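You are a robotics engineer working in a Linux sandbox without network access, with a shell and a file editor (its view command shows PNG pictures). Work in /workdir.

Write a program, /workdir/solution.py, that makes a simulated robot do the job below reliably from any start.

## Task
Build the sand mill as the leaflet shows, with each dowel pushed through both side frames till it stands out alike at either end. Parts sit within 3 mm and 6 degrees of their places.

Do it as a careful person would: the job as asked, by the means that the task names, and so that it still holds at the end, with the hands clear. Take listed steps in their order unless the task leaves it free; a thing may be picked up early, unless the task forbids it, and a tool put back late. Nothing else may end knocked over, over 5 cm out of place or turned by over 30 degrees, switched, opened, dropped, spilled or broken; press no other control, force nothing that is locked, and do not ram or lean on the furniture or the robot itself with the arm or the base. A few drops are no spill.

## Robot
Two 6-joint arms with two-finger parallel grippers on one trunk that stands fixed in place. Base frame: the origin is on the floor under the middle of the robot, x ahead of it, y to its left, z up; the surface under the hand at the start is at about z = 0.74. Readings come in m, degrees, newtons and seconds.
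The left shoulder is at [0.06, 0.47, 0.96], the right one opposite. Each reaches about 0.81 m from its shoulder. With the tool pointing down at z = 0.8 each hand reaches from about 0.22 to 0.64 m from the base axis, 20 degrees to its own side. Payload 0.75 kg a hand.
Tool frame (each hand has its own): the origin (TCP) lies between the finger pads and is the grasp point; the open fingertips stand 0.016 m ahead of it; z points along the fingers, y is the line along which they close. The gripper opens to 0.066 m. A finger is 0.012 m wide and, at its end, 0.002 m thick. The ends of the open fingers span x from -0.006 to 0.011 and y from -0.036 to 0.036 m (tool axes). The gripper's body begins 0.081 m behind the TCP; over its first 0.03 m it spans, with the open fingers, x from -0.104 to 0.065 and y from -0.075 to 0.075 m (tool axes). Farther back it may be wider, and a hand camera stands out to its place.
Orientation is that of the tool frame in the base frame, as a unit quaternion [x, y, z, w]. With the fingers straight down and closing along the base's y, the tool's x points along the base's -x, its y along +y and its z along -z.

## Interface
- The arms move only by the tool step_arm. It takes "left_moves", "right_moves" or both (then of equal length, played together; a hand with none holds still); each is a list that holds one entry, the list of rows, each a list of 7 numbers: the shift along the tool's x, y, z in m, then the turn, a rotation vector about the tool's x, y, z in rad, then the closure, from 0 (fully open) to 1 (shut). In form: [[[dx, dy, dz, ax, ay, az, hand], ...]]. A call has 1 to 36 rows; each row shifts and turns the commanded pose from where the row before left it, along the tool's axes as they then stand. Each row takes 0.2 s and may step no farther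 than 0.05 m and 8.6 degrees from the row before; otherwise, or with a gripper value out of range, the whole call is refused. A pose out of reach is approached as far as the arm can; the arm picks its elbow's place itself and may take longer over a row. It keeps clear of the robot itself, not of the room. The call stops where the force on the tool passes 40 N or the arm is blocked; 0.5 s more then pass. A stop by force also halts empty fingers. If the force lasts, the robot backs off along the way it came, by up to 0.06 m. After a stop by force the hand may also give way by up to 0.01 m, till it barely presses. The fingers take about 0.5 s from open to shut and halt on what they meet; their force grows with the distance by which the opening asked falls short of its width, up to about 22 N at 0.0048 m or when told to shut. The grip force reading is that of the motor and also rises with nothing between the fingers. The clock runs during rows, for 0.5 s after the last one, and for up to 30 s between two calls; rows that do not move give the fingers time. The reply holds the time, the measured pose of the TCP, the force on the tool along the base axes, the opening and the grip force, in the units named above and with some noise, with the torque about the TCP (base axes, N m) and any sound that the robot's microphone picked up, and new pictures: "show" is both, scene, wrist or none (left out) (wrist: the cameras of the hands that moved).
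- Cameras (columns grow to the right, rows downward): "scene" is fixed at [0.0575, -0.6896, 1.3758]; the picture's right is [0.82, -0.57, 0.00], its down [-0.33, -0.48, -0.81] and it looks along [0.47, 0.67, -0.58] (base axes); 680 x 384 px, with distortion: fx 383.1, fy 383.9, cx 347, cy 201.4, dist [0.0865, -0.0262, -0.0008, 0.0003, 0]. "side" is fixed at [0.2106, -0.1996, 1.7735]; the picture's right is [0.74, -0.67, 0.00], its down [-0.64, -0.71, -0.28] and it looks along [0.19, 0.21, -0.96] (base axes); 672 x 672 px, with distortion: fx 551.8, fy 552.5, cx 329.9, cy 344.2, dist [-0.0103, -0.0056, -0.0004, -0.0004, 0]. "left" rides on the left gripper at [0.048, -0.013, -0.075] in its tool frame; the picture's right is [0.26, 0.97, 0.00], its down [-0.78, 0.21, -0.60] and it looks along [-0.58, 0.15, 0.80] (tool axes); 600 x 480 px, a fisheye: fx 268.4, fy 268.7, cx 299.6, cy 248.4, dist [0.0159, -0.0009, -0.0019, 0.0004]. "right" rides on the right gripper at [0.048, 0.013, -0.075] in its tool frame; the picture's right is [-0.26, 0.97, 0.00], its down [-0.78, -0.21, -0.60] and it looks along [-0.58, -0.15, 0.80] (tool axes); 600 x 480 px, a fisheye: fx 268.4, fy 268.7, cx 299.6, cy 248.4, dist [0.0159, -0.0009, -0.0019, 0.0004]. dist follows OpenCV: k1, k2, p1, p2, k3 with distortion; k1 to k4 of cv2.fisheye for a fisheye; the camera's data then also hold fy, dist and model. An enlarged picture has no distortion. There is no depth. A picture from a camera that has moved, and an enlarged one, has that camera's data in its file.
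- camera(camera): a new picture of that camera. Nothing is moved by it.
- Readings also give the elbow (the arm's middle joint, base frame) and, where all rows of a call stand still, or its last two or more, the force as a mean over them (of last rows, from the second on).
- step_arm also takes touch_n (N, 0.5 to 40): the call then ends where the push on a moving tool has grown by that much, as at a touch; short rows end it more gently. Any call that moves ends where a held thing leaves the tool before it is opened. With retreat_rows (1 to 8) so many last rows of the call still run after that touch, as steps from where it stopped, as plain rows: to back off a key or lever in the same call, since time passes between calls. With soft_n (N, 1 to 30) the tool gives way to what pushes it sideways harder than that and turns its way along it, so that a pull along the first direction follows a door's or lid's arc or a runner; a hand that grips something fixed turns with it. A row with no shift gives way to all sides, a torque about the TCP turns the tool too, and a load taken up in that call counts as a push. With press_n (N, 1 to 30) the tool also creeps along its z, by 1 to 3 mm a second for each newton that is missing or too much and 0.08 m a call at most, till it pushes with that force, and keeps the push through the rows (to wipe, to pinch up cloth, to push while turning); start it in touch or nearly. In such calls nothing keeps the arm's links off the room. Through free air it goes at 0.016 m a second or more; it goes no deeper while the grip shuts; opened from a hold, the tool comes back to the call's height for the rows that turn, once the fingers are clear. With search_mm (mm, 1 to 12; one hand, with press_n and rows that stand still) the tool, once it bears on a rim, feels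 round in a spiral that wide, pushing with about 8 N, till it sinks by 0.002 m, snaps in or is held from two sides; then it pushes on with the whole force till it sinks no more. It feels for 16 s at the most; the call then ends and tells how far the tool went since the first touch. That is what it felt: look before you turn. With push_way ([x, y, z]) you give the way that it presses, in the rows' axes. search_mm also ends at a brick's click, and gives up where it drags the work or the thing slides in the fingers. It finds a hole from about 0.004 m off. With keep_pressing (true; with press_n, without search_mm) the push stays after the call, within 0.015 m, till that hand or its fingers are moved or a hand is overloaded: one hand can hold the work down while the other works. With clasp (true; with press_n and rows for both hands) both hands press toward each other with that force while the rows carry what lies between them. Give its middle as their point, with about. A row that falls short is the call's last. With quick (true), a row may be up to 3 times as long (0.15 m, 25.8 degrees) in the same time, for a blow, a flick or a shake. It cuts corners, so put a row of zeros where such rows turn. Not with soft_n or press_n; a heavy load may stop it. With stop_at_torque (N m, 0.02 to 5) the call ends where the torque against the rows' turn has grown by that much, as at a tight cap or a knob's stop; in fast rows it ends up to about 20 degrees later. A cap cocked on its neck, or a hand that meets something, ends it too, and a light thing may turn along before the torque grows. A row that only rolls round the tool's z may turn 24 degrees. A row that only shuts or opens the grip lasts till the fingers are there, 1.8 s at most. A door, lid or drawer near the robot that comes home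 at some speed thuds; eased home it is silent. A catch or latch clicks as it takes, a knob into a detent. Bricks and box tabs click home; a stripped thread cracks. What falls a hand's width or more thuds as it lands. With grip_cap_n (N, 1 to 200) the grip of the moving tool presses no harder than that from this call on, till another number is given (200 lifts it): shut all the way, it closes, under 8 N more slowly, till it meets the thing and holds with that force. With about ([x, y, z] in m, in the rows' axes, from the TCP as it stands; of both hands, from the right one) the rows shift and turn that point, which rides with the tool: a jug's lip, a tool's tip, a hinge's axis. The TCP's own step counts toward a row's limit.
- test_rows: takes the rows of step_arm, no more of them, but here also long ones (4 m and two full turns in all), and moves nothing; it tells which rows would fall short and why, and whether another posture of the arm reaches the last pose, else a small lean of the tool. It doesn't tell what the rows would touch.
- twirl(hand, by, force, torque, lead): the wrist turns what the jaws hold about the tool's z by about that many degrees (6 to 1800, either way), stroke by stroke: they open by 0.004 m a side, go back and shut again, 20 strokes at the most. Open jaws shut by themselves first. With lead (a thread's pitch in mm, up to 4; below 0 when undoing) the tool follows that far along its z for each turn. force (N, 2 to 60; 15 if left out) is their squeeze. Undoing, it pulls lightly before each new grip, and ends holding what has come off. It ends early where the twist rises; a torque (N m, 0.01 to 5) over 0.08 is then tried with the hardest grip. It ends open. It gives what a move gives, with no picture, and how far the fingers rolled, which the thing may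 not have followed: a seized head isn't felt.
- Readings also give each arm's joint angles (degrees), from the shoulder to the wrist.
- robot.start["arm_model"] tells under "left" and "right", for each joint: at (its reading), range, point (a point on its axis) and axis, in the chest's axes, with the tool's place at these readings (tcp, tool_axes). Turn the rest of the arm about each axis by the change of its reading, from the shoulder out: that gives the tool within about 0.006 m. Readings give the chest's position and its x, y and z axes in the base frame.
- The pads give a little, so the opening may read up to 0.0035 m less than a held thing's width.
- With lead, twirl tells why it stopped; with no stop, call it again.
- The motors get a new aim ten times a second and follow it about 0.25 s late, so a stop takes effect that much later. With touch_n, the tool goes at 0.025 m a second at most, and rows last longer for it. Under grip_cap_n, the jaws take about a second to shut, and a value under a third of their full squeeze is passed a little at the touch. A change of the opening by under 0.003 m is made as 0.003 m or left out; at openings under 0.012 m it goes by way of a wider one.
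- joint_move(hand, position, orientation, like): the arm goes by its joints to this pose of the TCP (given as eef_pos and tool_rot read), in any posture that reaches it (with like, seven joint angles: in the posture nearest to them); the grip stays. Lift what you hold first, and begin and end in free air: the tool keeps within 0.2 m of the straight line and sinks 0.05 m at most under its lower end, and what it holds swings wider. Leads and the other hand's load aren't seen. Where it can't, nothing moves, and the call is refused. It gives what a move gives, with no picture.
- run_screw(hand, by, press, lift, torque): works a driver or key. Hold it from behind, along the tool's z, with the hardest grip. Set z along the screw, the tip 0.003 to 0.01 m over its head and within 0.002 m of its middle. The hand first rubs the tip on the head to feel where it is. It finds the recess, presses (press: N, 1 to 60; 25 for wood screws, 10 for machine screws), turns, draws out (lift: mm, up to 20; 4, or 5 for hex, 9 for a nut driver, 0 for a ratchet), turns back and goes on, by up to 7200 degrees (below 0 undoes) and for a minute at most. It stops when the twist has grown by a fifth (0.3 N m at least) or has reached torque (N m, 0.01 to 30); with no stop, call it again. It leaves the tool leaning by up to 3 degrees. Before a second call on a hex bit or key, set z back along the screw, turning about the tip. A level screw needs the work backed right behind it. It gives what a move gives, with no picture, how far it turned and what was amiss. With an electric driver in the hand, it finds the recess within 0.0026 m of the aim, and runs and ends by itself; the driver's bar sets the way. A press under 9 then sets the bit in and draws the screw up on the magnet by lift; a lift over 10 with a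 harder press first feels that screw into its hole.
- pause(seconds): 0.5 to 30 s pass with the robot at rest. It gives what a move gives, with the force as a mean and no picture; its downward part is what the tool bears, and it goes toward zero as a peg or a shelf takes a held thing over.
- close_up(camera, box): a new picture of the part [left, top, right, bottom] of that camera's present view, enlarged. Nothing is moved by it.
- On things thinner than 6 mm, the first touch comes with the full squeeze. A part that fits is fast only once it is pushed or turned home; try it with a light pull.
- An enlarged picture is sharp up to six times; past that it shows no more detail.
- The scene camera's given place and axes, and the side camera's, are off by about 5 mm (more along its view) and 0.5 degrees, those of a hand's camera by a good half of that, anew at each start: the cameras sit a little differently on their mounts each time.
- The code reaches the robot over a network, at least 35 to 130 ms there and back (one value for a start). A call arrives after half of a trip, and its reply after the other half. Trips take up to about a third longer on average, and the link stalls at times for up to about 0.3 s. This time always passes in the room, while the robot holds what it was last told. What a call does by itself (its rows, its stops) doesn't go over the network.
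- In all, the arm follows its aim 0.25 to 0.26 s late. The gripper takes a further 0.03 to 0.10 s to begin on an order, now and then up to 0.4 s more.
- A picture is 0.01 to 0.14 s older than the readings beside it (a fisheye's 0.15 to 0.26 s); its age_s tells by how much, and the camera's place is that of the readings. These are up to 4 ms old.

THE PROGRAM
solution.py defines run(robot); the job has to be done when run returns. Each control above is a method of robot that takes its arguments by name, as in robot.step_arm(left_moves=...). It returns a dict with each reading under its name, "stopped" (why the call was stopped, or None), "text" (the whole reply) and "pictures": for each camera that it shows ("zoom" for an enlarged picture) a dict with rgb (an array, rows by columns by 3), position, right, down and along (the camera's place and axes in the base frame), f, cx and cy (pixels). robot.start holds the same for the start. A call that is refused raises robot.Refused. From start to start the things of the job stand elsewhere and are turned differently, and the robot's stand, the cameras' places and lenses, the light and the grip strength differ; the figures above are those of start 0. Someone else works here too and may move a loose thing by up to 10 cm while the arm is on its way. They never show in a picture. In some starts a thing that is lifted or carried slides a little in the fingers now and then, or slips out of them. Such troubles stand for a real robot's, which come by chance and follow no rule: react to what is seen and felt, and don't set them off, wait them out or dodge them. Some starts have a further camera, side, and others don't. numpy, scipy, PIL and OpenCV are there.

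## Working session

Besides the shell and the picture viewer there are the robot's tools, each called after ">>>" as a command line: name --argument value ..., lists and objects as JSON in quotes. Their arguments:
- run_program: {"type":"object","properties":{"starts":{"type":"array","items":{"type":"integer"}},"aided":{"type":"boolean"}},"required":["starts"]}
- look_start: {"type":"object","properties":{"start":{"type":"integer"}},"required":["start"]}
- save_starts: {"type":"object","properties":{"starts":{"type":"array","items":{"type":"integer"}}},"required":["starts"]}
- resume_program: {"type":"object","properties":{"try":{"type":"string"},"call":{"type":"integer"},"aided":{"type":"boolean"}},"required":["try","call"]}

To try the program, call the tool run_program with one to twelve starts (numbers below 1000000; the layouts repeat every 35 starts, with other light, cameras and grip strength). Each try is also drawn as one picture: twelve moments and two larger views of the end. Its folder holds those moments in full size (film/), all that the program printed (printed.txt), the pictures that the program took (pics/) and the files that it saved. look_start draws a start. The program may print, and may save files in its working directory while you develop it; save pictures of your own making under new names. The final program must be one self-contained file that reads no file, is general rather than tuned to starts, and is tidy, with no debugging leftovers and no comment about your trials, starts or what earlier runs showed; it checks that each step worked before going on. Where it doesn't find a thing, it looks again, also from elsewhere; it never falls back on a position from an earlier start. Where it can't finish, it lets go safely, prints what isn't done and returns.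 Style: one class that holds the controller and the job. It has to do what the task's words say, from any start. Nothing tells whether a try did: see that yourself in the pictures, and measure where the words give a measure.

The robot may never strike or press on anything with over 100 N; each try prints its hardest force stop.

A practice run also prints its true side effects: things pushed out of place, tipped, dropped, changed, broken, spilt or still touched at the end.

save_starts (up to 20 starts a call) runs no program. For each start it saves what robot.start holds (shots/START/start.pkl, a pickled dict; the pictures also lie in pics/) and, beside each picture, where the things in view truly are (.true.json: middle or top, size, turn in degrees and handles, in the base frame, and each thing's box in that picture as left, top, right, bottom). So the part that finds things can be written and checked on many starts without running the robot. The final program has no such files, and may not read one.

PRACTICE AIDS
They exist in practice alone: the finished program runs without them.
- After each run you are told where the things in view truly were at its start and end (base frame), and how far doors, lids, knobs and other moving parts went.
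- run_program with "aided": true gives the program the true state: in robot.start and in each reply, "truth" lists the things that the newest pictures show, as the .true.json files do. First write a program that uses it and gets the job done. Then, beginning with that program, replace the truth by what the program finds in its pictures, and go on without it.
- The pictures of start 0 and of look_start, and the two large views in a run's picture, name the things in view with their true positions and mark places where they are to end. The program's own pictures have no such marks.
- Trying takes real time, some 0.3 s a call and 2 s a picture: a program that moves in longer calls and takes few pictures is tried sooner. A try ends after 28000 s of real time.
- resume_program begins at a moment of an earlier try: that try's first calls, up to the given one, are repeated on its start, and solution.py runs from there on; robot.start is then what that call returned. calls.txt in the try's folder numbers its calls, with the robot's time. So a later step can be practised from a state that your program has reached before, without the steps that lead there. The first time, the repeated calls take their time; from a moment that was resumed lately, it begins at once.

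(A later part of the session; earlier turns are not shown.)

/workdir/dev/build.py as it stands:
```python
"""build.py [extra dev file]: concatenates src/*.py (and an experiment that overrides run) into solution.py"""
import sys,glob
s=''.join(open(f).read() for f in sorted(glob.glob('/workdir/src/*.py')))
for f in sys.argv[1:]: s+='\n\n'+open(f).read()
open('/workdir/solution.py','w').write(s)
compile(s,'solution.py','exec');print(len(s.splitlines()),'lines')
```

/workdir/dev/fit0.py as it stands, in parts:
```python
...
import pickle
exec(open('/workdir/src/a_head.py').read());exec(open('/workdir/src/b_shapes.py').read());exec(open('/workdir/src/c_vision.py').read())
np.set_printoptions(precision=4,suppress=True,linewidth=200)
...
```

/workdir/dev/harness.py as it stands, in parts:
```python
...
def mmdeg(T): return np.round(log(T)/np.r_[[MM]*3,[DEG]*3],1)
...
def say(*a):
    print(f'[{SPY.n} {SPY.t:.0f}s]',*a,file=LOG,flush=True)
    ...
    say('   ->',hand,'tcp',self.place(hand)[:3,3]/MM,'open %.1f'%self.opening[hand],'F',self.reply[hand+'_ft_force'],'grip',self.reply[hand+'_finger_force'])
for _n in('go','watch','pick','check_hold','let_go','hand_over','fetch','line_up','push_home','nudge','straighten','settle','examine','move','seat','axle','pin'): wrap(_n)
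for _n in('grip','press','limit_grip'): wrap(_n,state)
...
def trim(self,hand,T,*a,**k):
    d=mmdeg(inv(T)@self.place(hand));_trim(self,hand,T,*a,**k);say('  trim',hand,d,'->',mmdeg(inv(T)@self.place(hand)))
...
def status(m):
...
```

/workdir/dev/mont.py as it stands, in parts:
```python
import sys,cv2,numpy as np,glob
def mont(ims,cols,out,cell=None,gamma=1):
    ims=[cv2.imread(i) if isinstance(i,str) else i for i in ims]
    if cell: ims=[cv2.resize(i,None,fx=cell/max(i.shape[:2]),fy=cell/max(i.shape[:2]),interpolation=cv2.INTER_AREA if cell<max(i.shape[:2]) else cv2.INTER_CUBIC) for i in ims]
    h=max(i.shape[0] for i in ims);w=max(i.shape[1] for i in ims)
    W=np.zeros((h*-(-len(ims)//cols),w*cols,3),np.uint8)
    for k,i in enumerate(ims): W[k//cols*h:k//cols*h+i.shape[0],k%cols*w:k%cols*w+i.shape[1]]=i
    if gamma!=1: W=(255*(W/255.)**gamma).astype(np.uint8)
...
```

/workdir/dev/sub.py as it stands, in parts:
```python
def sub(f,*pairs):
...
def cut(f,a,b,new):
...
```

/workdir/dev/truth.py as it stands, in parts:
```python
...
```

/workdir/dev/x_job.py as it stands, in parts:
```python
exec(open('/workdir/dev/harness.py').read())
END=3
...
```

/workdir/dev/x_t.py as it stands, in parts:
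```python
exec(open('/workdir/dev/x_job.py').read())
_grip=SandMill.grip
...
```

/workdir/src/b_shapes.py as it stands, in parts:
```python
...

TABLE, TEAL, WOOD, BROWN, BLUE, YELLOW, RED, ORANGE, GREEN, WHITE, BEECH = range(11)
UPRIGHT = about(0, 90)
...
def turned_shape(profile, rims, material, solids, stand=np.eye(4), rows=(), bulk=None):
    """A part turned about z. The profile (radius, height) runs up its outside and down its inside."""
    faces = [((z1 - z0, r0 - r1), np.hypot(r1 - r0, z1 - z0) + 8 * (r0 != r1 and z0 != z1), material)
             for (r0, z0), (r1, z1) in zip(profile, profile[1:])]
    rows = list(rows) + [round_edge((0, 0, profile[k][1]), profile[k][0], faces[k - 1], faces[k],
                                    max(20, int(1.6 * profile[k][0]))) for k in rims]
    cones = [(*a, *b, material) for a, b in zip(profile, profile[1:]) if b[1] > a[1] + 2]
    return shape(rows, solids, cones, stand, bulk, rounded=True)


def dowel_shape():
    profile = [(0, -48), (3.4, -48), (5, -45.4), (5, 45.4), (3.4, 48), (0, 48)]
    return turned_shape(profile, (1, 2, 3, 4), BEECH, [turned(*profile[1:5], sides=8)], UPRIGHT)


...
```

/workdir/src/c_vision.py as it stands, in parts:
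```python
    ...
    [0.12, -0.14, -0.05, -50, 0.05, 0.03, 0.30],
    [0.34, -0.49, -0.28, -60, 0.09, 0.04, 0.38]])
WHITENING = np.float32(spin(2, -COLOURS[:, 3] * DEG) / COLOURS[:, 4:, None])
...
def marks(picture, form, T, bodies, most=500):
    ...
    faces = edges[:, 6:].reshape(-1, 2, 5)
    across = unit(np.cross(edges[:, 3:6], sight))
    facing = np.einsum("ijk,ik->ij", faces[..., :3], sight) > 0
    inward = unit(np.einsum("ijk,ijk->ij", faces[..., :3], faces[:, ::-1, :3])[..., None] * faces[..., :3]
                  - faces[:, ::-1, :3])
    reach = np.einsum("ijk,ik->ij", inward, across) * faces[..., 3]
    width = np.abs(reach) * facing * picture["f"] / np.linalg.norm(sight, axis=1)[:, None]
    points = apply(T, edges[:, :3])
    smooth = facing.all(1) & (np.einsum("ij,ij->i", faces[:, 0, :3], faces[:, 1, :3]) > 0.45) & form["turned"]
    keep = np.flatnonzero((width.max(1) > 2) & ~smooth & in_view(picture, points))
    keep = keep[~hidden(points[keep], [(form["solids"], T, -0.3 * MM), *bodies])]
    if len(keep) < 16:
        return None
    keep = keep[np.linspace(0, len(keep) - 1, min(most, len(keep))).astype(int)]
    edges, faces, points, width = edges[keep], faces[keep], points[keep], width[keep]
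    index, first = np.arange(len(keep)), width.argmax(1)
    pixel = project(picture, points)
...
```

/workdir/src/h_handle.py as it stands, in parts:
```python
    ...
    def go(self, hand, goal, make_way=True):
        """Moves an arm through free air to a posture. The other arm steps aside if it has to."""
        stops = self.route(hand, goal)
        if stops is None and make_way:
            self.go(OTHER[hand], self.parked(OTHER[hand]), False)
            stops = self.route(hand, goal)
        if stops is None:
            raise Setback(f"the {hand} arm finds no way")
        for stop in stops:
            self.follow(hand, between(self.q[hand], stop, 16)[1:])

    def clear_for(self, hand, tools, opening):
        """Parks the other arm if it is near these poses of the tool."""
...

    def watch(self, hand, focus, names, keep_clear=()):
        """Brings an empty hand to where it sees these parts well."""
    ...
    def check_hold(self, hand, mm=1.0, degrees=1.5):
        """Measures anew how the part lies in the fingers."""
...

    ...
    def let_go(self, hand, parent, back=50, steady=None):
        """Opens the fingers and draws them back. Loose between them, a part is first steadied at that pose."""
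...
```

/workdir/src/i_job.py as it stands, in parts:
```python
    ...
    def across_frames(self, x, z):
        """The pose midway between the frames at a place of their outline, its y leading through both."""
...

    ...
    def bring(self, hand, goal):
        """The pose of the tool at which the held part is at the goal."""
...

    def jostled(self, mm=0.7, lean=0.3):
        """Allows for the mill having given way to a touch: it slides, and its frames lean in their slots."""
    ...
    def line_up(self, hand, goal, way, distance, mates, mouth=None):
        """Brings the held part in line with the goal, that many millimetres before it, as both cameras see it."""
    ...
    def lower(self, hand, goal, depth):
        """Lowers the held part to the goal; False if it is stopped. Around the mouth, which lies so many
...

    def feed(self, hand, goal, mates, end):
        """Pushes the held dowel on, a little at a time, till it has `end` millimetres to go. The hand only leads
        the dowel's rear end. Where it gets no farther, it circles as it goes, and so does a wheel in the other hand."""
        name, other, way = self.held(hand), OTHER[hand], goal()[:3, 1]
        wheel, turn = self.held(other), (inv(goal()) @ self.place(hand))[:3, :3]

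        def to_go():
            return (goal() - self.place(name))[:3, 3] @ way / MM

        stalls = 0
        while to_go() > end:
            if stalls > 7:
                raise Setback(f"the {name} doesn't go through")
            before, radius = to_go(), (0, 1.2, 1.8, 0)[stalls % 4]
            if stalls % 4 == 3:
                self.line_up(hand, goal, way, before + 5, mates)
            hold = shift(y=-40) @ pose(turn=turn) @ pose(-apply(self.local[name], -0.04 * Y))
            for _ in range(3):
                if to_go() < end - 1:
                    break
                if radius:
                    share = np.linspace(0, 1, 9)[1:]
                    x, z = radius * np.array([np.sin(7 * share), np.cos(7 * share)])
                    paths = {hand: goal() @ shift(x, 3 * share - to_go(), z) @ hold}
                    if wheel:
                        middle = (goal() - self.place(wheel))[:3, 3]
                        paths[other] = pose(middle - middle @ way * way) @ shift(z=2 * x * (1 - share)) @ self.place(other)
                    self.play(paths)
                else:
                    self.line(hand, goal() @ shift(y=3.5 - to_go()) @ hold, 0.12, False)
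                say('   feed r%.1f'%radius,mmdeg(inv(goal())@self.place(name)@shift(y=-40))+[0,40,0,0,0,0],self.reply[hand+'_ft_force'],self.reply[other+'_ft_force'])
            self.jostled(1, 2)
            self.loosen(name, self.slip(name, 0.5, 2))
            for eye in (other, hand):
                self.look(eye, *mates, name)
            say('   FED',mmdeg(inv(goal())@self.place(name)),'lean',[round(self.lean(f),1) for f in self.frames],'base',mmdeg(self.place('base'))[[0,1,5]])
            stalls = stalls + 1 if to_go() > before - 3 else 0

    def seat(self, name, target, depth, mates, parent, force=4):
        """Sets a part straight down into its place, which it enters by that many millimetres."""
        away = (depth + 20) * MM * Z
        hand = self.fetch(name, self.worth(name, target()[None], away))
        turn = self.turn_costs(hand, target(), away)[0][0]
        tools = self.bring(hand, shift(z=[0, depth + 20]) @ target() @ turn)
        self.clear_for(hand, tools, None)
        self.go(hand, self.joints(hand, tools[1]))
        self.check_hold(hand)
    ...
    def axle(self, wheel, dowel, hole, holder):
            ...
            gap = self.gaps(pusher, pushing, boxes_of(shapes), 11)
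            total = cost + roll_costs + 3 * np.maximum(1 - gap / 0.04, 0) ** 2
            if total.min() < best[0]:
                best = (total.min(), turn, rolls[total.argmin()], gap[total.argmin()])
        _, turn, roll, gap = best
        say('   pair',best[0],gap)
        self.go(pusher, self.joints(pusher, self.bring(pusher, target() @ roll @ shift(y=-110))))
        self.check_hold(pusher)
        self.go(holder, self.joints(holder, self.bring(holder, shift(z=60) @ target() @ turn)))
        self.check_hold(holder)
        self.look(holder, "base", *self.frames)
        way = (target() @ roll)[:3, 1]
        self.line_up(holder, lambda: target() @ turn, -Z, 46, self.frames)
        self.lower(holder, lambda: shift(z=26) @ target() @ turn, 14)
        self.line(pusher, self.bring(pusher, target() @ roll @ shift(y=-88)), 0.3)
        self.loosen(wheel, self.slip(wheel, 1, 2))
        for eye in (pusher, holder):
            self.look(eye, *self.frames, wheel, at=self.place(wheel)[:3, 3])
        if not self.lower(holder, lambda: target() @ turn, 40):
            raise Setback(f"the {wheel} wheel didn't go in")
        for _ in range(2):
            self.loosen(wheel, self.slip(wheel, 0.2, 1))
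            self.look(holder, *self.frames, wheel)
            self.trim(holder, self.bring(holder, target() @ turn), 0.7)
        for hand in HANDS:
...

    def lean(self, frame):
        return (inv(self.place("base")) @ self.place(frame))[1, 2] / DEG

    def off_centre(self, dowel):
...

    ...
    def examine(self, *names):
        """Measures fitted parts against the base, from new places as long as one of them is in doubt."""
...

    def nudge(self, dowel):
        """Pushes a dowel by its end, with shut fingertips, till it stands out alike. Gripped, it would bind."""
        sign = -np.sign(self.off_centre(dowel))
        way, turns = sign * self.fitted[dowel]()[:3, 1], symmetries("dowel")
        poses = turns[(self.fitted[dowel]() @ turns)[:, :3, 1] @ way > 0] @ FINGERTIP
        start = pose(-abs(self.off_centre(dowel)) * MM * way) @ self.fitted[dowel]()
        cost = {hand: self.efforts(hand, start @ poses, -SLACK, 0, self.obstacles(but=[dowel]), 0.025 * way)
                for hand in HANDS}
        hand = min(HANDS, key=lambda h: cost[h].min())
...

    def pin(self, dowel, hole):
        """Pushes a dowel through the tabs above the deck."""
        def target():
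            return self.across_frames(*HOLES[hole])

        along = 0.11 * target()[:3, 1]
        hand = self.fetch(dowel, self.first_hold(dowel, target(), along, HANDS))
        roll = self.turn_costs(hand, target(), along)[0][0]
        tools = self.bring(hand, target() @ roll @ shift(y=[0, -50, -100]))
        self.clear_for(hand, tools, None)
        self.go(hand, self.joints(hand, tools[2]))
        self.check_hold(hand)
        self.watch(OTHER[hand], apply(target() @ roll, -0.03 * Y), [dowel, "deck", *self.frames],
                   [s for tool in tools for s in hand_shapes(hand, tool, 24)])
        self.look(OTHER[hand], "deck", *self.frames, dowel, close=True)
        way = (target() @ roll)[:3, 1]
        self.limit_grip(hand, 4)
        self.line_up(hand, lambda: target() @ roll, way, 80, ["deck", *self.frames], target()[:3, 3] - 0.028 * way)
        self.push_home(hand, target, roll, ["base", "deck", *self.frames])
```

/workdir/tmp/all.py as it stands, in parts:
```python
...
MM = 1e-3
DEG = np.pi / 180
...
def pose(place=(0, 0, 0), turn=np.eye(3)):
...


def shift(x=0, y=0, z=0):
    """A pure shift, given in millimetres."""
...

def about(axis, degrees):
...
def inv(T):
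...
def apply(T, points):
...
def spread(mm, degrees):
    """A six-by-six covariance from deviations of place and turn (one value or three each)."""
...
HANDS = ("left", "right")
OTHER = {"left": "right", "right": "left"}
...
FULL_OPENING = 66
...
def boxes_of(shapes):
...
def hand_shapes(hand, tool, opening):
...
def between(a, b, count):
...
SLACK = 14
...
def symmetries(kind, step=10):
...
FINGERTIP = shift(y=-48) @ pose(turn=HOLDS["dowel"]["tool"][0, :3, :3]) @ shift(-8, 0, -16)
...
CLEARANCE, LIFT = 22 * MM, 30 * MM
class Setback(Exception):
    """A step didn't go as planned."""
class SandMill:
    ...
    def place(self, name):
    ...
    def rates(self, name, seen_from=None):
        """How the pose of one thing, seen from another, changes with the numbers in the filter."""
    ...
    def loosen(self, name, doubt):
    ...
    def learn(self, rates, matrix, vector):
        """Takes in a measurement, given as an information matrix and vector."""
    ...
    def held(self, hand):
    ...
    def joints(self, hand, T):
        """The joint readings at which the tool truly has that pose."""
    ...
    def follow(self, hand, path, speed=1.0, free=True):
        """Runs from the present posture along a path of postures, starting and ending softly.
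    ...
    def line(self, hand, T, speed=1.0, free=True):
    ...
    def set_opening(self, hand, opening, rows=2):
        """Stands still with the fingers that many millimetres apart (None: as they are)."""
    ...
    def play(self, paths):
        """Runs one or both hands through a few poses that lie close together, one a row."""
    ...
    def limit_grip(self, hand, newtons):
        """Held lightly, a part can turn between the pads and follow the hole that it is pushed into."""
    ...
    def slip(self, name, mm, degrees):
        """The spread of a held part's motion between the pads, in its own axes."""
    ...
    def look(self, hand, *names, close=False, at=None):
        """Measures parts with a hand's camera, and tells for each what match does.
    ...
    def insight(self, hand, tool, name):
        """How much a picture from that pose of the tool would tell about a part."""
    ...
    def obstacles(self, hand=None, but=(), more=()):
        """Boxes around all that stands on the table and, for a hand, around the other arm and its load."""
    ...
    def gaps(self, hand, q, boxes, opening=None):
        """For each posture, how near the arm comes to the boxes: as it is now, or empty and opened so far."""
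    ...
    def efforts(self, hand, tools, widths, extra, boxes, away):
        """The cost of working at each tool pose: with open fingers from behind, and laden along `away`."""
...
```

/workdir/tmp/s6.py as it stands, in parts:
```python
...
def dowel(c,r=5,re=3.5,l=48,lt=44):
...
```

```bash
cd /workdir && cat tmp/r4.py dev/sub.py dev/log.sh dev/show.py dev/lib.py; ls runs | tail -8; grep -n "dowel" runs/032_start73/log.txt | grep " m[0-9]" | tail -30 | cut -c1-150
```

```text
import sys
A=sys.argv[1:];sys.argv=['x']
exec(open('/workdir/dev/show.py').read().split("if __name__")[0])
run=rundir(A[0]);L=pickle.load(open(run+'/matches.pkl','rb'))
for k,M in enumerate(L):
    if M['kind'] not in A[1].split(',') or not int(A[2])<=k<=int(A[3]): continue
    M,p,scr=load(run,k);t=time.time()
    f=refit(p,SHAPES[M['kind']],M['guess'],M['doubt'],M.get('jolt',spread((2,7,2),3)),scr)
    if f: print(k,p['hand'][0],p.get('model')=='fisheye',f['jolted'],'%.2f %.2f n%d s%.0f'%(f['share'],f['weakest'],f['count'],f['surprise']),mmdeg(inv(M['guess'])@f['pose']).round(1),'%.2f'%(time.time()-t))
def sub(f,*pairs):
    s=open(f).read()
    for a,b in zip(pairs[::2],pairs[1::2]):
        assert a in s,(f,a)
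        s=s.replace(a,b)
    open(f,'w').write(s)
def cut(f,a,b,new):
    s=open(f).read();i=s.index(a);j=s.index(b,i) if b else len(s)
    open(f,'w').write(s[:i]+new+s[j:])
#!/bin/bash
# log.sh RUN[:START] from_call to_call [grep]
d=$(python3 -c "import sys;sys.path.insert(0,'/workdir/dev');from mont import rundir;print(rundir('$1'))")
grep -v "joints allow" $d/log.txt | awk -v a=${2:-0} -v b=${3:-99999} '{if(substr($1,1,1)=="["){n=substr($1,2)+0}; if(n>=a&&n<=b)print}' | sed -E 's/^\[([0-9]+) [0-9]+s\]/\1/; s/  */ /g; s/\[ /[/g; s/-?0\.([] ])/0\1/g; s/: True//; s/ sur / s/; s/ n / n/; s/ sh / /' | grep -E "${4:-.}" | grep -vE "^[0-9]+ go " | sed 's/np.float64//g; s/\(\.[0-9][0-9]\)[0-9]*/\1/g' | grep -vE '^ ' | cut -c1-${W:-150}
"""show.py RUN[:START] m1,m2,.. cols [cell]: overlays of logged matches (guess yellow, fit magenta) -> tmp/a.png"""
import sys
exec(open('/workdir/dev/lib.py').read())
from mont import rundir
FORMS=dict(SHAPES,f1=FINGERS[1],f2=FINGERS[-1],pl=PALMS['left'],pr=PALMS['right'],link=LINK)
def load(run,k):
    M=pickle.load(open(run+'/matches.pkl','rb'))[k];p=pickle.load(open(f"{run}/p{M['pic']}.pkl",'rb'))
    p['tone']=tones(p['rgb'])-p['table']+np.float32([0,0,0 if p.get('model')=='fisheye' else .2])
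    return M,p,[(FORMS[n]['solids'],T,m) for n,T,m in M['screens']]
if __name__=='__main__':
    run=rundir(sys.argv[1]);ims=[]
    for k in sys.argv[2].split(','):
        M,p,scr=load(run,int(k.strip('gwr')));T=M['guess'] if 'g' in k or M['pose'] is None else M['pose']
        im=draw(p,[] if 'r' in k else [(SHAPES[M['kind']],T,scr)],2,'w' not in k).copy();cv2.putText(im,k,(5,25),0,.9,(0,255,0),2);ims.append(im)
    mont(ims,int(sys.argv[3]),'/workdir/tmp/a.png',int(sys.argv[4]) if len(sys.argv)>4 else 600,.8)
import sys,glob,pickle,time
sys.path.insert(0,'/workdir/dev');sys.path.insert(0,'/workdir')
open('/workdir/tmp/all.py','w').write(''.join(open(_f).read() for _f in sorted(glob.glob('/workdir/src/*.py'))))
exec(compile(open('/workdir/tmp/all.py').read(),'/workdir/tmp/all.py','exec'))
np.set_printoptions(precision=4,suppress=True,linewidth=200)
from mont import mont
def cam_T(p): return pose(p['position'],Rotation.from_matrix(np.array([p['right'],p['down'],p['along']]).T).as_matrix())
def mmdeg(T): return np.round(log(T)/np.r_[[MM]*3,[DEG]*3],2)
def draw(pic,items,scale=2,crop=True):
    im=cv2.resize(pic['rgb'][:,:,::-1],None,fx=scale,fy=scale,interpolation=cv2.INTER_CUBIC);al=[]
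    for sh,T,hide in items:
        m=marks(pic,sh,T,hide,10000)
        if m is None: continue
        for u,n in zip(m['pixel'],m['normal']):
            c=(u+.5)*scale-.5;t=np.array([-n[1],n[0]])*2
            cv2.line(im,tuple(((c-t)*16).astype(int)),tuple(((c+t)*16).astype(int)),(255,0,255) if scale>2 else (0,255,0),1 if scale>2 else 2,cv2.LINE_AA,4);al.append(c)
    if crop and al:
        a=np.maximum(np.min(al,0)-30,0).astype(int);b=(np.max(al,0)+30).astype(int);im=im[a[1]:b[1],a[0]:b[0]]
    return im
exec(open('/workdir/dev/truth.py').read())
from tools_layout import things as layout_things
class FakeRobot:
    def __init__(s,start): s.start=start
def set_q(m,q,opening):
    for h in HANDS:
        block=m.block[h];keep=np.exp(-np.abs(q[h]-m.q[h]).sum()/0.8)
        m.cover[block]*=keep;m.cover[:,block]*=keep
        m.loosen(h,(1-keep**2)*spread(.35,.1)+spread(.05,.015));m.local[h]=exp(keep*log(m.local[h]))
        m.local[h+' arm']=forward(q[h]+m.offsets[h]);m.q[h]=q[h];m.opening[h]=opening[h]
def fake(s):
    m=SandMill(FakeRobot(pickle.load(open(f'/workdir/shots/{s}/start.pkl','rb'))));n={}
    for kind,T in true_parts(layout_things(s)):
        n[kind]=n.get(kind,0)+1
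        m.add(kind+(f' {n[kind]}' if kind in('frame','dowel','red') else ''),None,T,spread(.5,.5),kind)
    return m
029_start38
029_start73
030_start3
030_start43
031_start38
031_start73
032_start38
032_start73
337:[240 346s]   m181 p92 r dowel 1: True  sh 0.91/0.89 n 51 sur 3 [-0.2 -1.1 -0.2 -0.3 -0.1 -0.5]
341:[241 346s]   m185 p93 l dowel 1: True  sh 0.84/0.63 n 53 sur 6 [-0.1  0.7 -0.2 -0.4 -0.3 -0.7]
349:[245 351s]   m189 p94 r dowel 1: True  sh 0.93/0.93 n 47 sur 2 [ 0.4 -0.6  0.1 -0.3  0.2 -0.1]
353:[246 351s]   m193 p95 l dowel 1: True  sh 0.79/0.58 n 49 sur 3 [-0.5  0.3  0.3  0.6 -0.4  0.2]
361:[250 356s]   m197 p96 r dowel 1: True  sh 0.88/0.79 n 48 sur 1 [-0.3 -0.7  0.2 -0.1  0.1  0.5]
365:[251 356s]   m201 p97 l dowel 1: True  sh 0.77/0.49 n 52 sur 1 [-0.4  0.3  0.5  0.6  0.   0.4]
373:[255 364s]   m205 p98 r dowel 1: True  sh 0.90/0.82 n 47 sur 2 [ 0.  -0.8  0.2 -0.   0.  -0.1]
377:[256 364s]   m209 p99 l dowel 1: True  sh 0.84/0.62 n 50 sur 2 [ 0.2  0.4 -0.4 -0.5 -0.3 -0.7]
385:[260 372s]   m213 p100 r dowel 1: True  sh 0.86/0.74 n 48 sur 2 [-0.8 -0.9  0.1 -0.1  0.   0.9]
389:[261 372s]   m217 p101 l dowel 1: True  sh 0.84/0.61 n 49 sur 2 [-0.5  0.3  0.4  0.7 -0.3  0.4]
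395:[263 374s]   m221 p102 r dowel 1: True  sh 0.87/0.64 n 52 sur 3 [-0.7 -0.  -0.1 -0.1  0.1  1.2]
399:[264 374s]   m225 p103 l dowel 1: True  sh 0.83/0.61 n 50 sur 2 [ 0.1  0.3 -0.3 -0.4 -0.2 -0.5]
404:[266 376s]   m229 p104 r dowel 1: True  sh 0.85/0.59 n 52 sur 1 [-0.1 -0.   0.1 -0.1  0.1  0.6]
408:[267 376s]   m233 p105 l dowel 1: True  sh 0.86/0.68 n 49 sur 2 [ 0.   0.3 -0.3 -0.2 -0.2 -0.3]
413:[269 378s]   m237 p106 r dowel 1: True  sh 0.79/0.49 n 54 sur 2 [ 0.3  0.3 -0.1 -0.2  0.1  0.3]
417:[270 378s]   m241 p107 l dowel 1: True  sh 0.82/0.46 n 50 sur 3 [-0.1  0.4 -0.1 -0.2 -0.1 -0.4]
425:[274 383s]   m245 p108 r dowel 1: True  sh 0.80/0.59 n 51 sur 3 [ 1.2 -0.6  0.3  0.2  0.1 -1.7]
429:[275 383s]   m249 p109 l dowel 1: True  sh 0.79/0.37 n 50 sur 1 [ 0.7 -0.  -0.8 -0.9 -0.  -0.8]
437:[279 388s]   m253 p110 r dowel 1: True  sh 0.85/0.67 n 47 sur 2 [-0.9 -0.7 -0.2 -0.6  0.   1.2]
441:[280 388s]   m257 p111 l dowel 1: True  sh 0.79/0.54 n 49 sur 14 [-1.3  1.   1.2  1.2 -0.2  0.4]
449:[284 396s]   m261 p112 r dowel 1: True  sh 0.90/0.82 n 47 sur 2 [ 0.2 -0.6  0.  -0.4  0.3  0.2]
453:[285 396s]   m265 p113 l dowel 1: True  sh 0.87/0.70 n 49 sur 5 [-0.7  0.5  0.6  0.9 -0.4  0.4]
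461:[289 404s]   m269 p114 r dowel 1: True  sh 0.88/0.79 n 46 sur 2 [ 0.1 -0.7  0.5  0.3  0.2 -0. ]
465:[290 404s]   m273 p115 l dowel 1: True  sh 0.88/0.64 n 49 sur 3 [ 0.3  0.5 -0.6 -0.8 -0.4 -1. ]
471:[292 406s]   m277 p116 r dowel 1: True  sh 0.75/0.45 n 56 sur 8 [-1.4 -0.1 -0.2 -0.3  0.1  2.1]
475:[293 406s]   m281 p117 l dowel 1: True  sh 0.87/0.63 n 51 sur 3 [ 0.3  0.3 -0.5 -0.5 -0.2 -0.7]
480:[295 407s]   m285 p118 r dowel 1: True  sh 0.78/0.46 n 59 sur 3 [ 0.2 -0.2  0.2 -0.1  0.1  0.6]
484:[296 407s]   m289 p119 l dowel 1: True  sh 0.86/0.72 n 49 sur 1 [-0.1  0.2  0.1  0.3 -0.1  0.1]
492:[300 412s]   m293 p120 r dowel 1: True  sh 0.80/0.60 n 51 sur 3 [ 1.1 -0.4  0.   0.1 -0.  -2. ]
496:[301 412s]   m297 p121 l dowel 1: True  sh 0.87/0.62 n 49 sur 4 [-0.2  0.6  0.1 -0.2 -0.1 -0.5]
```

```bash
cd /workdir && grep -n "dowel" runs/032_start73/log.txt | grep " m[0-9]" | awk '{print $3,$5,$9,$10,$11,$12,$13,$14,$15,$16,$17,$18}' | head -24; python3 dev/show.py 032:73 209r,209,213,217,281,277 3 520; sed -i 's/im=draw(p,\[\] if/im=draw(p,[] if/' dev/show.py
```

```text
m63 r sh 0.84/0.82 n 117 sur 1 [ 0.9 0.8 0.3
m64 rz sh 0.85/0.84 n 117 sur 8 [-0.3 0.4 0.5 0.1
m65 r sh 0.86/0.85 n 116 sur 2 [ 0.5 -0.1 0.3
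m66 r sh 0.87/0.86 n 62 sur 0 [-0.4 -0.3 -0.1 0.7
m67 r sh 0.94/0.91 n 62 sur 0 [-0. 0.1 0.1 -0.2
m68 l sh 0.91/0.76 n 75 sur 1 [ 0.4 1.2 0.3
m69 lz sh 0.96/0.94 n 76 sur 4 [ 0.3 -0.2 0.2
m70 l sh 0.95/0.89 n 76 sur 1 [-0. 0.2 0.1 -0.
m71 l sh 0.87/0.80 n 95 sur 1 [ 0.1 2.2 0.4
m76 l sh 0.94/0.82 n 93 sur 0 [ 0.8 0.4 -0.3
m116 r WIDE sh 0.93/0.86 n 68 sur 0 [-1.4 -4.2 1.2
m119 rz sh 0.81/0.37 n 20 sur 3 [ 0.1 -0.2 -0.7
m122 l WIDE sh 0.93/0.75 n 96 sur 0 [ 0.9 4.5
m125 lz sh 0.83/0.66 n 55 sur 3 [-0.6 -0.8 0.5 -0.1
m128 r WIDE sh 0.89/0.59 n 72 sur 1 [ 1. -5.9
m131 rz sh 0.76/0.34 n 23 sur 2 [-0.3 0.3 0.1 -0.
m134 l WIDE sh 0.95/0.89 n 95 sur 1 [ 0. 6.2
m137 lz sh 0.87/0.73 n 55 sur 3 [-0.5 -0.6 0.5 -0.1
m141 r sh 0.93/0.88 n 60 sur 11 [ 0.6 -0.9 0.4
m145 l sh 0.90/0.77 n 84 sur 5 [-0.6 0.7 0.4 0.6
m149 r sh 0.94/0.90 n 48 sur 2 [ 0.3 -0.6 0.3
m153 l sh 0.86/0.68 n 77 sur 6 [-0.8 0.7 0.5 0.7
m157 r sh 0.93/0.88 n 44 sur 1 [ 0.2 -0.4 0.1
m161 l sh 0.87/0.73 n 75 sur 3 [-0.4 0.4 0.1 0.3
```

View /workdir/tmp/a.png

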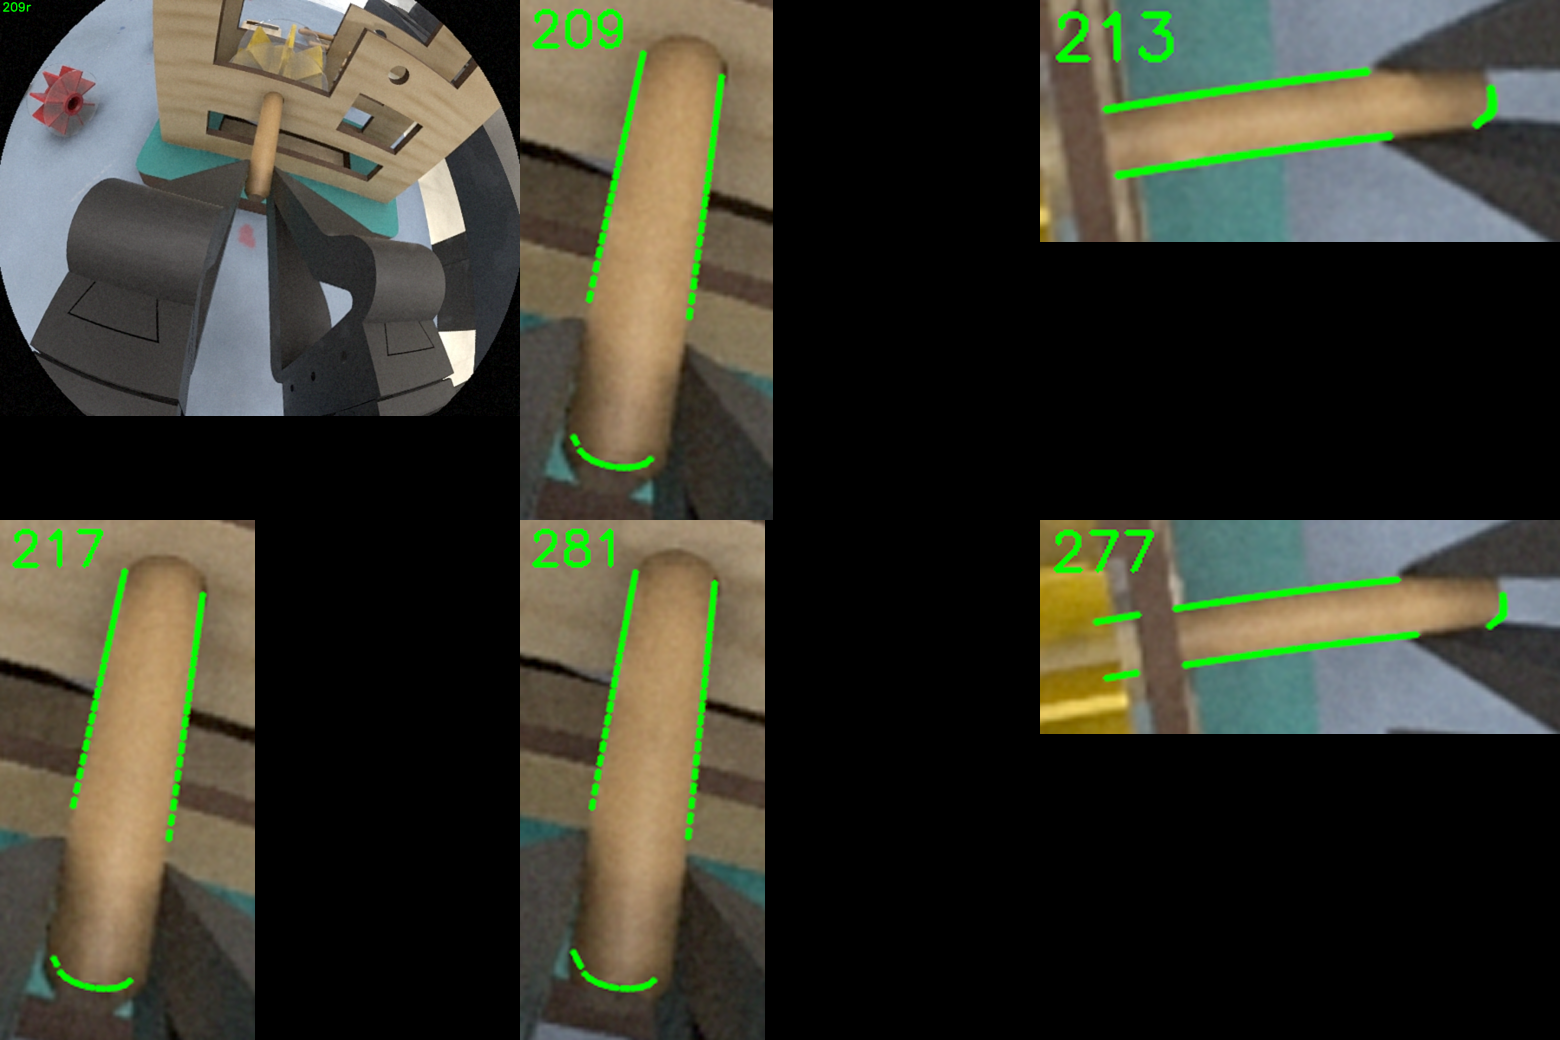

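```bash
cd /workdir && python3 tmp/r4.py 032:73 dowel 60 160 > tmp/before.txt; python3 - <<'E'
import sys;sys.path.insert(0,'dev')
from sub import *
sub('src/b_shapes.py','WHITE, BEECH = range(11)','WHITE, BEECH, END_GRAIN = range(12)',
'''    faces = [((z1 - z0, r0 - r1), np.hypot(r1 - r0, z1 - z0) + 8 * (r0 != r1 and z0 != z1), material)
             for (r0, z0), (r1, z1) in zip(profile, profile[1:])]
''','''    materials = np.broadcast_to(material, len(profile) - 1)
    faces = [((z1 - z0, r0 - r1), np.hypot(r1 - r0, z1 - z0) + 8 * (r0 != r1 and z0 != z1), m)
             for (r0, z0), (r1, z1), m in zip(profile, profile[1:], materials)]
''','cones = [(*a, *b, material) for a, b in zip(profile, profile[1:]) if b[1] > a[1] + 2]',
'cones = [(*a, *b, m) for a, b, m in zip(profile, profile[1:], materials) if b[1] > a[1] + 2]',
'''    return turned_shape(profile, (1, 2, 3, 4), BEECH, [''','''    materials = [END_GRAIN, END_GRAIN, BEECH, END_GRAIN, END_GRAIN]
    return turned_shape(profile, (1, 2, 3, 4), materials, [''')
sub('src/c_vision.py','[0.34, -0.49, -0.28, -60, 0.09, 0.04, 0.38]])','[0.34, -0.49, -0.28, -60, 0.09, 0.04, 0.38],\n    [0.30, -0.38, -0.80, -55, 0.15, 0.05, 0.60]])','> 0.45) & form["turned"]','> 0.6) & form["turned"]')
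E
python3 tmp/r4.py 032:73 dowel 60 160 > tmp/after.txt; paste -d'|' <(cut -c1-62 tmp/before.txt) <(cut -d' ' -f4- tmp/after.txt | cut -c1-50); python3 dev/show.py 032:73 119r,125r,137r,69r 4 480
```

```text
63 r True False 0.84 0.82 n117 s1 [ 0.8  0.8  0.3  0.  -0.   0|False 0.84 0.82 n117 s1 [ 0.8  0.8  0.3  0.  -0.  
64 r False False 0.85 0.84 n117 s8 [-0.3  0.4  0.5  0.1 -0.   |False 0.85 0.84 n117 s8 [-0.3  0.4  0.5  0.1 -0.  
65 r True False 0.86 0.85 n116 s2 [ 0.5 -0.   0.3  0.   0.  -0|False 0.86 0.85 n116 s2 [ 0.5 -0.   0.3  0.   0.  
66 r True False 0.87 0.86 n62 s0 [-0.4 -0.3 -0.1  0.7 -0.  -0.|False 0.87 0.86 n62 s0 [-0.4 -0.3 -0.1  0.7 -0.  -
67 r True False 0.94 0.91 n62 s0 [-0.   0.1  0.1 -0.2 -0.  -0.|False 0.94 0.91 n62 s0 [-0.   0.1  0.1 -0.2 -0.  -
68 l True False 0.91 0.76 n75 s1 [ 0.4  1.2  0.3 -0.3 -0.1 -0.|False 0.90 0.76 n89 s1 [ 0.4  1.2  0.3 -0.2 -0.1 -
69 l False False 0.96 0.94 n76 s4 [ 0.3 -0.2  0.2 -0.  -0.  -0|False 0.92 0.84 n89 s4 [ 0.3 -0.1  0.2 -0.  -0.  -
70 l True False 0.95 0.89 n76 s1 [-0.   0.2  0.2 -0.  -0.  -0.|False 0.93 0.89 n88 s0 [ 0.1  0.3  0.1  0.  -0.   
71 l True False 0.87 0.80 n95 s1 [ 0.1  2.2  0.4 -0.8  0.  -1.|False 0.87 0.73 n102 s0 [ 0.3 -0.2  0.3 -0.   0.  
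76 l True False 0.94 0.82 n93 s0 [ 0.8  0.4 -0.3  0.2 -0.   0.|False 0.86 0.43 n103 s0 [ 0.9  0.6 -0.4  0.2 -0.  
116 r True True 0.93 0.86 n68 s0 [-1.4 -4.2  1.2  2.   0.   2.|False 0.92 0.70 n72 s17 [-1.6 -2.8  1.4  0.8  0.  
119 r False False 0.81 0.37 n20 s3 [ 0.1 -0.2 -0.6 -0.4 -0.1 -|True 0.89 0.67 n24 s0 [ 0.   1.  -0.6 -1.9 -0.  -1
122 l True True 0.93 0.75 n96 s0 [ 0.9  4.5 -0.6 -1.4 -0.  -2.|True 0.94 0.87 n105 s0 [ 0.6  1.8 -0.5 -0.8  0.  -
125 l False False 0.83 0.66 n55 s3 [-0.6 -0.8  0.5 -0.1 -0.  -|False 0.83 0.66 n55 s3 [-0.6 -0.8  0.5 -0.1 -0.  -
128 r True True 0.89 0.59 n72 s1 [ 1.  -5.9 -0.6  2.8 -0.2  3.|False 0.87 0.46 n80 s19 [-0.3 -1.9  1.   1.   0.  
131 r False False 0.76 0.34 n23 s2 [-0.4  0.3  0.1 -0.   0.   |True 0.88 0.67 n29 s0 [ 0.1  3.2 -0.4 -2.3 -0.1 -1
134 l True True 0.95 0.89 n95 s1 [ 0.   6.2 -0.  -2.7 -0.2 -3.|True 0.94 0.83 n103 s1 [-0.2  3.6  0.1 -1.9 -0.2 -
137 l False False 0.87 0.73 n55 s3 [-0.5 -0.6  0.5 -0.1  0.  -|False 0.87 0.73 n55 s3 [-0.5 -0.6  0.5 -0.1  0.  -
141 r True False 0.93 0.88 n60 s11 [ 0.6 -0.8  0.4 -0.5  0.1  |False 0.93 0.88 n60 s11 [ 0.6 -0.8  0.4 -0.5  0.1 
145 l True False 0.90 0.77 n84 s5 [-0.6  0.7  0.4  0.6 -0.2  0|False 0.83 0.36 n95 s5 [-0.6  0.8  0.4  0.5 -0.2  
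149 r True False 0.94 0.90 n48 s2 [ 0.3 -0.6  0.3 -0.2  0.  -0|False 0.94 0.90 n48 s2 [ 0.3 -0.6  0.3 -0.2  0.  -
153 l True False 0.86 0.68 n77 s6 [-0.8  0.7  0.5  0.7 -0.2  0|False 0.77 0.40 n89 s6 [-0.7  0.7  0.5  0.6 -0.2  
157 r True False 0.93 0.88 n44 s1 [ 0.2 -0.4  0.1 -0.2  0.1  0|False 0.93 0.88 n44 s1 [ 0.2 -0.4  0.1 -0.2  0.1  
```

```bash
cd /workdir && python3 - <<'E'
import sys;sys.path.insert(0,'dev')
from sub import *
f='src/i_job.py'
cut(f,'    def feed(','    def seat(','''    def feed(self, hand, goal, mates, end):
        """Pushes the held dowel on, a little at a time, till it has `end` millimetres to go. The hand only leads
        the dowel's rear end. Where it gets no farther, it circles as it goes, and so does a wheel in the other hand."""
        name, other, way = self.held(hand), OTHER[hand], goal()[:3, 1]
        wheel, turn = self.held(other), (inv(goal()) @ self.place(hand))[:3, :3]

        def to_go():
            return (goal() - self.place(name))[:3, 3] @ way / MM

        stalls, sag = 0, np.zeros(3)
        while to_go() > end:
            if stalls > 7:
                raise Setback(f"the {name} doesn't go through")
            before, radius = to_go(), (0, 1.2, 1.8, 0)[stalls % 4]
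            if stalls % 4 == 3:
                self.line_up(hand, goal, way, before + 5, mates)
            hold = shift(y=-40) @ pose(turn=turn) @ pose(-apply(self.local[name], -0.04 * Y))
            for _ in range(3):
                if to_go() < end - 1:
                    break
                if radius:
                    share = np.linspace(0, 1, 9)[1:]
                    x, z = radius * np.array([np.sin(7 * share), np.cos(7 * share)])
                    paths = {hand: goal() @ shift(x, 3 * share - to_go(), z) @ pose(-sag) @ hold}
                    if wheel:
                        middle = (goal() - self.place(wheel))[:3, 3]
                        paths[other] = pose(middle - middle @ way * way) @ shift(z=2 * x * (1 - share)) @ self.place(other)
                    self.play(paths)
                else:
                    self.line(hand, goal() @ shift(y=3.5 - to_go()) @ pose(-sag) @ hold, 0.12, False)
                    rear = apply(inv(goal()) @ self.place(name), -0.04 * Y)
                    sag = np.clip(sag + 0.4 * rear * [1, 0, 1], -2 * MM, 2 * MM)
                say('   feed r%.1f'%radius,mmdeg(inv(goal())@self.place(name)@shift(y=-40))+[0,40,0,0,0,0],self.reply[hand+'_ft_force'],self.reply[other+'_ft_force'])
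            self.jostled(0.7, 1.2)
            self.loosen(name, self.slip(name, 0.5, 2))
            for eye in (other, hand):
                self.look(eye, *mates, name)
            say('   FED',mmdeg(inv(goal())@self.place(name)),'lean',[round(self.lean(f),1) for f in self.frames],'base',mmdeg(self.place('base'))[[0,1,5]])
            stalls = stalls + 1 if to_go() > before - 3 else 0

''')
cut(f,'        self.go(holder, self.joints(holder, self.bring(holder, shift(z=60)','    def lean(','''        self.go(holder, self.joints(holder, self.bring(holder, self.across_frames(0, 165) @ turn)))
        self.check_hold(holder)
        self.look(holder, "base", *self.frames)
        way = (target() @ roll)[:3, 1]

        def waiting():
            return pose(-MM * way) @ target() @ turn

        self.line_up(holder, waiting, -Z, 62, self.frames)
        self.lower(holder, lambda: shift(z=26) @ waiting(), 14)
        self.line(pusher, self.bring(pusher, target() @ roll @ shift(y=-88)), 0.3)
        self.loosen(wheel, self.slip(wheel, 1, 2))
        for eye in (pusher, holder):
            self.look(eye, *self.frames, wheel, at=self.place(wheel)[:3, 3])
        if not self.lower(holder, waiting, 40):
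            raise Setback(f"the {wheel} wheel didn't go in")
        for _ in range(2):
            self.loosen(wheel, self.slip(wheel, 0.2, 1))
            self.look(holder, *self.frames, wheel)
            self.trim(holder, self.bring(holder, waiting()), 0.7)
        for hand in HANDS:
            self.limit_grip(hand, 4)
        self.line_up(pusher, lambda: target() @ roll, way, 80, self.frames, target()[:3, 3] - 0.028 * way)
        self.feed(pusher, lambda: target() @ roll, ["base", *self.frames], 40)
        self.let_go(holder, "base", 110)
        self.limit_grip(holder, 200)
        self.loosen(wheel, spread((1, 2, 1), (1, 15, 1)))
        self.fitted[wheel] = target
        self.brace(holder, way, dowel, self.sweep(pusher, way, 40))
        self.push_home(pusher, target, roll, ["base", *self.frames])

    def sweep(self, hand, way, length):
        """The room that a hand needs to go on that way for so many millimetres."""
        return [shape for share in (0.5, 1)
                for shape in hand_shapes(hand, pose(share * length * MM * way) @ self.place(hand), 24)]

    def push_home(self, hand, target, roll, mates):
        """Pushes a dowel on till its tip is through the far frame, and the rest of the way with the fingertips."""
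        name = self.held(hand)
        self.feed(hand, lambda: target() @ roll, mates, 14)
        status(self)
        self.let_go(hand, "base", 25)
        self.limit_grip(hand, 200)
        self.fitted[name] = target
        self.jostled(0.7, 1)
        self.loosen(name, spread((0.3, 1.5, 0.3), 0.5))
        self.nudge(name, [hand], braced=True)
        self.settle()

''')
cut(f,'    def nudge(','    def pin(','''    def brace_plan(self, hand, way, watched=None, keep_clear=()):
        """The cost, the tool's pose on the base, and the opening with which a hand would brace the mill.
        Bare frames are held by two tabs, each with one finger; later one finger holds the deck."""
        xs, middle, height, opening = ((-35, 0, 35), -5.3, 139, FULL_OPENING) if "deck" in self.fitted else (
            (-74, 74), 6, 157, 45.6)
        base = self.place("base")
        tips = shift(np.array(xs), np.sign(way @ base[:3, 1]) * middle, height)[:, None, None]
        tools = (tips @ about(1, range(-30, 31, 15))[:, None] @ about(0, 180) @ about(2, [0, 180])).reshape(-1, 4, 4)
        tools = tools @ shift(-3.5, 0, -16)
        beside = self.beside(way) @ base @ tools
        cost = self.efforts(hand, beside, opening - SLACK, 0, self.obstacles(more=keep_clear), 0 * Z)
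        for k in np.flatnonzero(np.isfinite(cost)):
            q = self.joints(hand, beside[k])
            cost[k] += 0.3 * np.abs(q - self.q[hand]).max()
            if watched:
                gap = self.gaps(hand, q, boxes_of(keep_clear), opening)
                cost[k] += 4 * max(1 - gap / 0.04, 0) ** 2 - 0.4 * self.insight(hand, beside[k], watched)
        return cost.min(), tools[cost.argmin()], opening

    def beside(self, way):
        """The shift that takes bracing fingers clear of frames which lean that way."""
        lean = max(self.lean(name) * np.sign(way @ self.place("base")[:3, 1]) for name in self.frames)
        return pose((5 * MM + 0.16 * DEG * (lean if "deck" in self.fitted else max(lean, 0))) * way)

    def brace(self, hand, way, watched=None, keep_clear=()):
        """Stands the frames upright and holds them against a push that way: leaning, they would clamp a dowel."""
        cost, tool, opening = self.brace_plan(hand, way, watched, keep_clear)
        if np.isinf(cost):
            raise Setback(f"the {hand} hand can't steady the frames")
        mates = [name for name in ("base", *self.frames, "deck") if name in self.fitted or name == "base"]
        if not watched:
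            self.clear_for(hand, self.place("base") @ tool @ shift(z=[0, -45]), opening)
        self.set_opening(hand, opening)
        self.go(hand, self.joints(hand, self.beside(way) @ self.place("base") @ tool @ shift(z=-45)), not watched)
        self.look(hand, *mates)
        for back in (18, 0):
            self.line(hand, self.beside(way) @ self.place("base") @ tool @ shift(z=-back), 0.3)
        self.line(hand, self.place("base") @ tool, 0.1, False)
        self.jostled(0.4, 2.5)
        for name in self.frames:
            if self.lean(name) * way @ self.place("base")[:3, 1] > 0:
                self.learn(self.rates(name, "base")[3:4], np.eye(1) / DEG ** 2, np.array([self.lean(name) / DEG]))
        self.look(hand, *mates)
        say('   braced',mmdeg(inv(self.place("base") @ tool)@self.place(hand)),'lean',[round(self.lean(f),1) for f in self.frames])

    def unbrace(self, hand, way):
        self.line(hand, pose(4 * MM * way) @ self.place(hand) @ shift(z=-3), 0.15)
        self.line(hand, self.place(hand) @ shift(z=-45), 0.4)
        self.jostled(0.3, 1.5)

    def nudge(self, dowel, hands=HANDS, braced=False):
        """Pushes a dowel by its end, with shut fingertips, till it stands out alike. Gripped, it would bind."""
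        target, sign = self.fitted[dowel], -np.sign(self.off_centre(dowel))
        way, turns = sign * target()[:3, 1], symmetries("dowel", 5)
        tips = turns[turns[:, 1, 1] * sign > 0] @ FINGERTIP

        def tool(to_go, tip):
            return pose(-to_go * MM * way) @ target() @ tip

        def left():
            return -sign * self.off_centre(dowel)

        costs = {hand: self.efforts(hand, tool(0, tips), -SLACK, 0, self.obstacles(but=[dowel]), (left() + 15) * MM * way)
                 + np.nan_to_num(np.abs(self.joints(hand, tool(0, tips)) - self.q[hand]).max(1)) * (4 if braced else 0.3)
                 for hand in hands}
        hand = min(hands, key=lambda h: costs[h].min())
        if np.isinf(costs[hand].min()):
            raise Setback(f"the end of the {dowel} is out of reach")
        tip, mates = tips[costs[hand].argmin()], ["base", *self.frames, dowel]
        self.set_opening(hand, 0)
        self.go(hand, self.joints(hand, tool(left() + 15, tip)), not braced)
        if not braced:
            self.brace(OTHER[hand], way, dowel, self.sweep(hand, way, left() + 15))
        for eye in (OTHER[hand], hand):
            self.look(eye, *mates, at=apply(self.place(dowel), np.zeros(3)) if eye != hand else None)
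        self.trim(hand, tool(left() + 4, tip), 1.0)
        for _ in range(10):
            say('   nudge left',left(),mmdeg(inv(tool(left(),tip))@self.place(hand)),'lean',[round(self.lean(f),1) for f in self.frames],self.reply[hand+'_ft_force'])
            if left() < 0.7:
                break
            self.line(hand, tool(max(left() - 8, 0.25 * left() - 0.5), tip), 0.1, False)
            pushed = max((self.place(hand) - tool(left(), tip))[:3, 3] @ way, 0)
            self.local[dowel] = inv(self.place("base")) @ pose(pushed * way) @ self.place(dowel)
            self.jostled(0.4, 0.7)
            self.loosen(dowel, spread((0.2, 1, 0.2), 0.2))
            for eye in (OTHER[hand], hand):
                self.look(eye, *mates)
        self.line(hand, tool(20, tip), 0.3)
        self.unbrace(OTHER[hand], way)

    def settle(self):
        """Sees to it that the frames stand upright and the dowels stand out alike."""
        dowels = [name for name in self.fitted if self.kind[name] == "dowel"]
        for _ in range(8):
            self.examine(*(name for name in self.fitted if self.kind[name] in ("frame", "deck", "dowel")))
            status(self)
            lean = max(map(self.lean, self.frames), key=abs)
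            worst = max(dowels, key=lambda name: abs(self.off_centre(name)), default=None)
            if abs(lean) > 1.3:
                way = np.sign(lean) * self.place("base")[:3, 1]
                hand = min(HANDS, key=lambda h: self.brace_plan(h, way)[0])
                self.brace(hand, way)
                self.unbrace(hand, way)
            elif worst and abs(self.off_centre(worst)) > 1.7:
                self.nudge(worst)
            else:
                return
        raise Setback("the mill doesn't come straight")

''')
cut(f,'        self.watch(OTHER[hand], apply(target() @ roll, -0.03',None,'''        way = (target() @ roll)[:3, 1]
        self.brace(OTHER[hand], way, "deck", self.sweep(hand, way, 100))
        self.limit_grip(hand, 4)
        self.line_up(hand, lambda: target() @ roll, way, 80, ["deck", *self.frames], target()[:3, 3] - 0.028 * way)
        self.push_home(hand, target, roll, ["base", "deck", *self.frames])
''')
sub('src/h_handle.py','''            self.follow(hand, between(self.q[hand], stop, 16)[1:])
''','''            path = between(self.q[hand], stop, 16)
            narrow = self.gaps(hand, path, self.obstacles(hand)).min() < 0.7 * CLEARANCE
            self.follow(hand, path[1:], 0.5 if narrow else 1)
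''')
sub('dev/harness.py',"'straighten',","'brace',")
sub('dev/x_job.py',"END=3\n","")
E
python3 dev/build.py dev/x_job.py
```

```text
1838 lines
```

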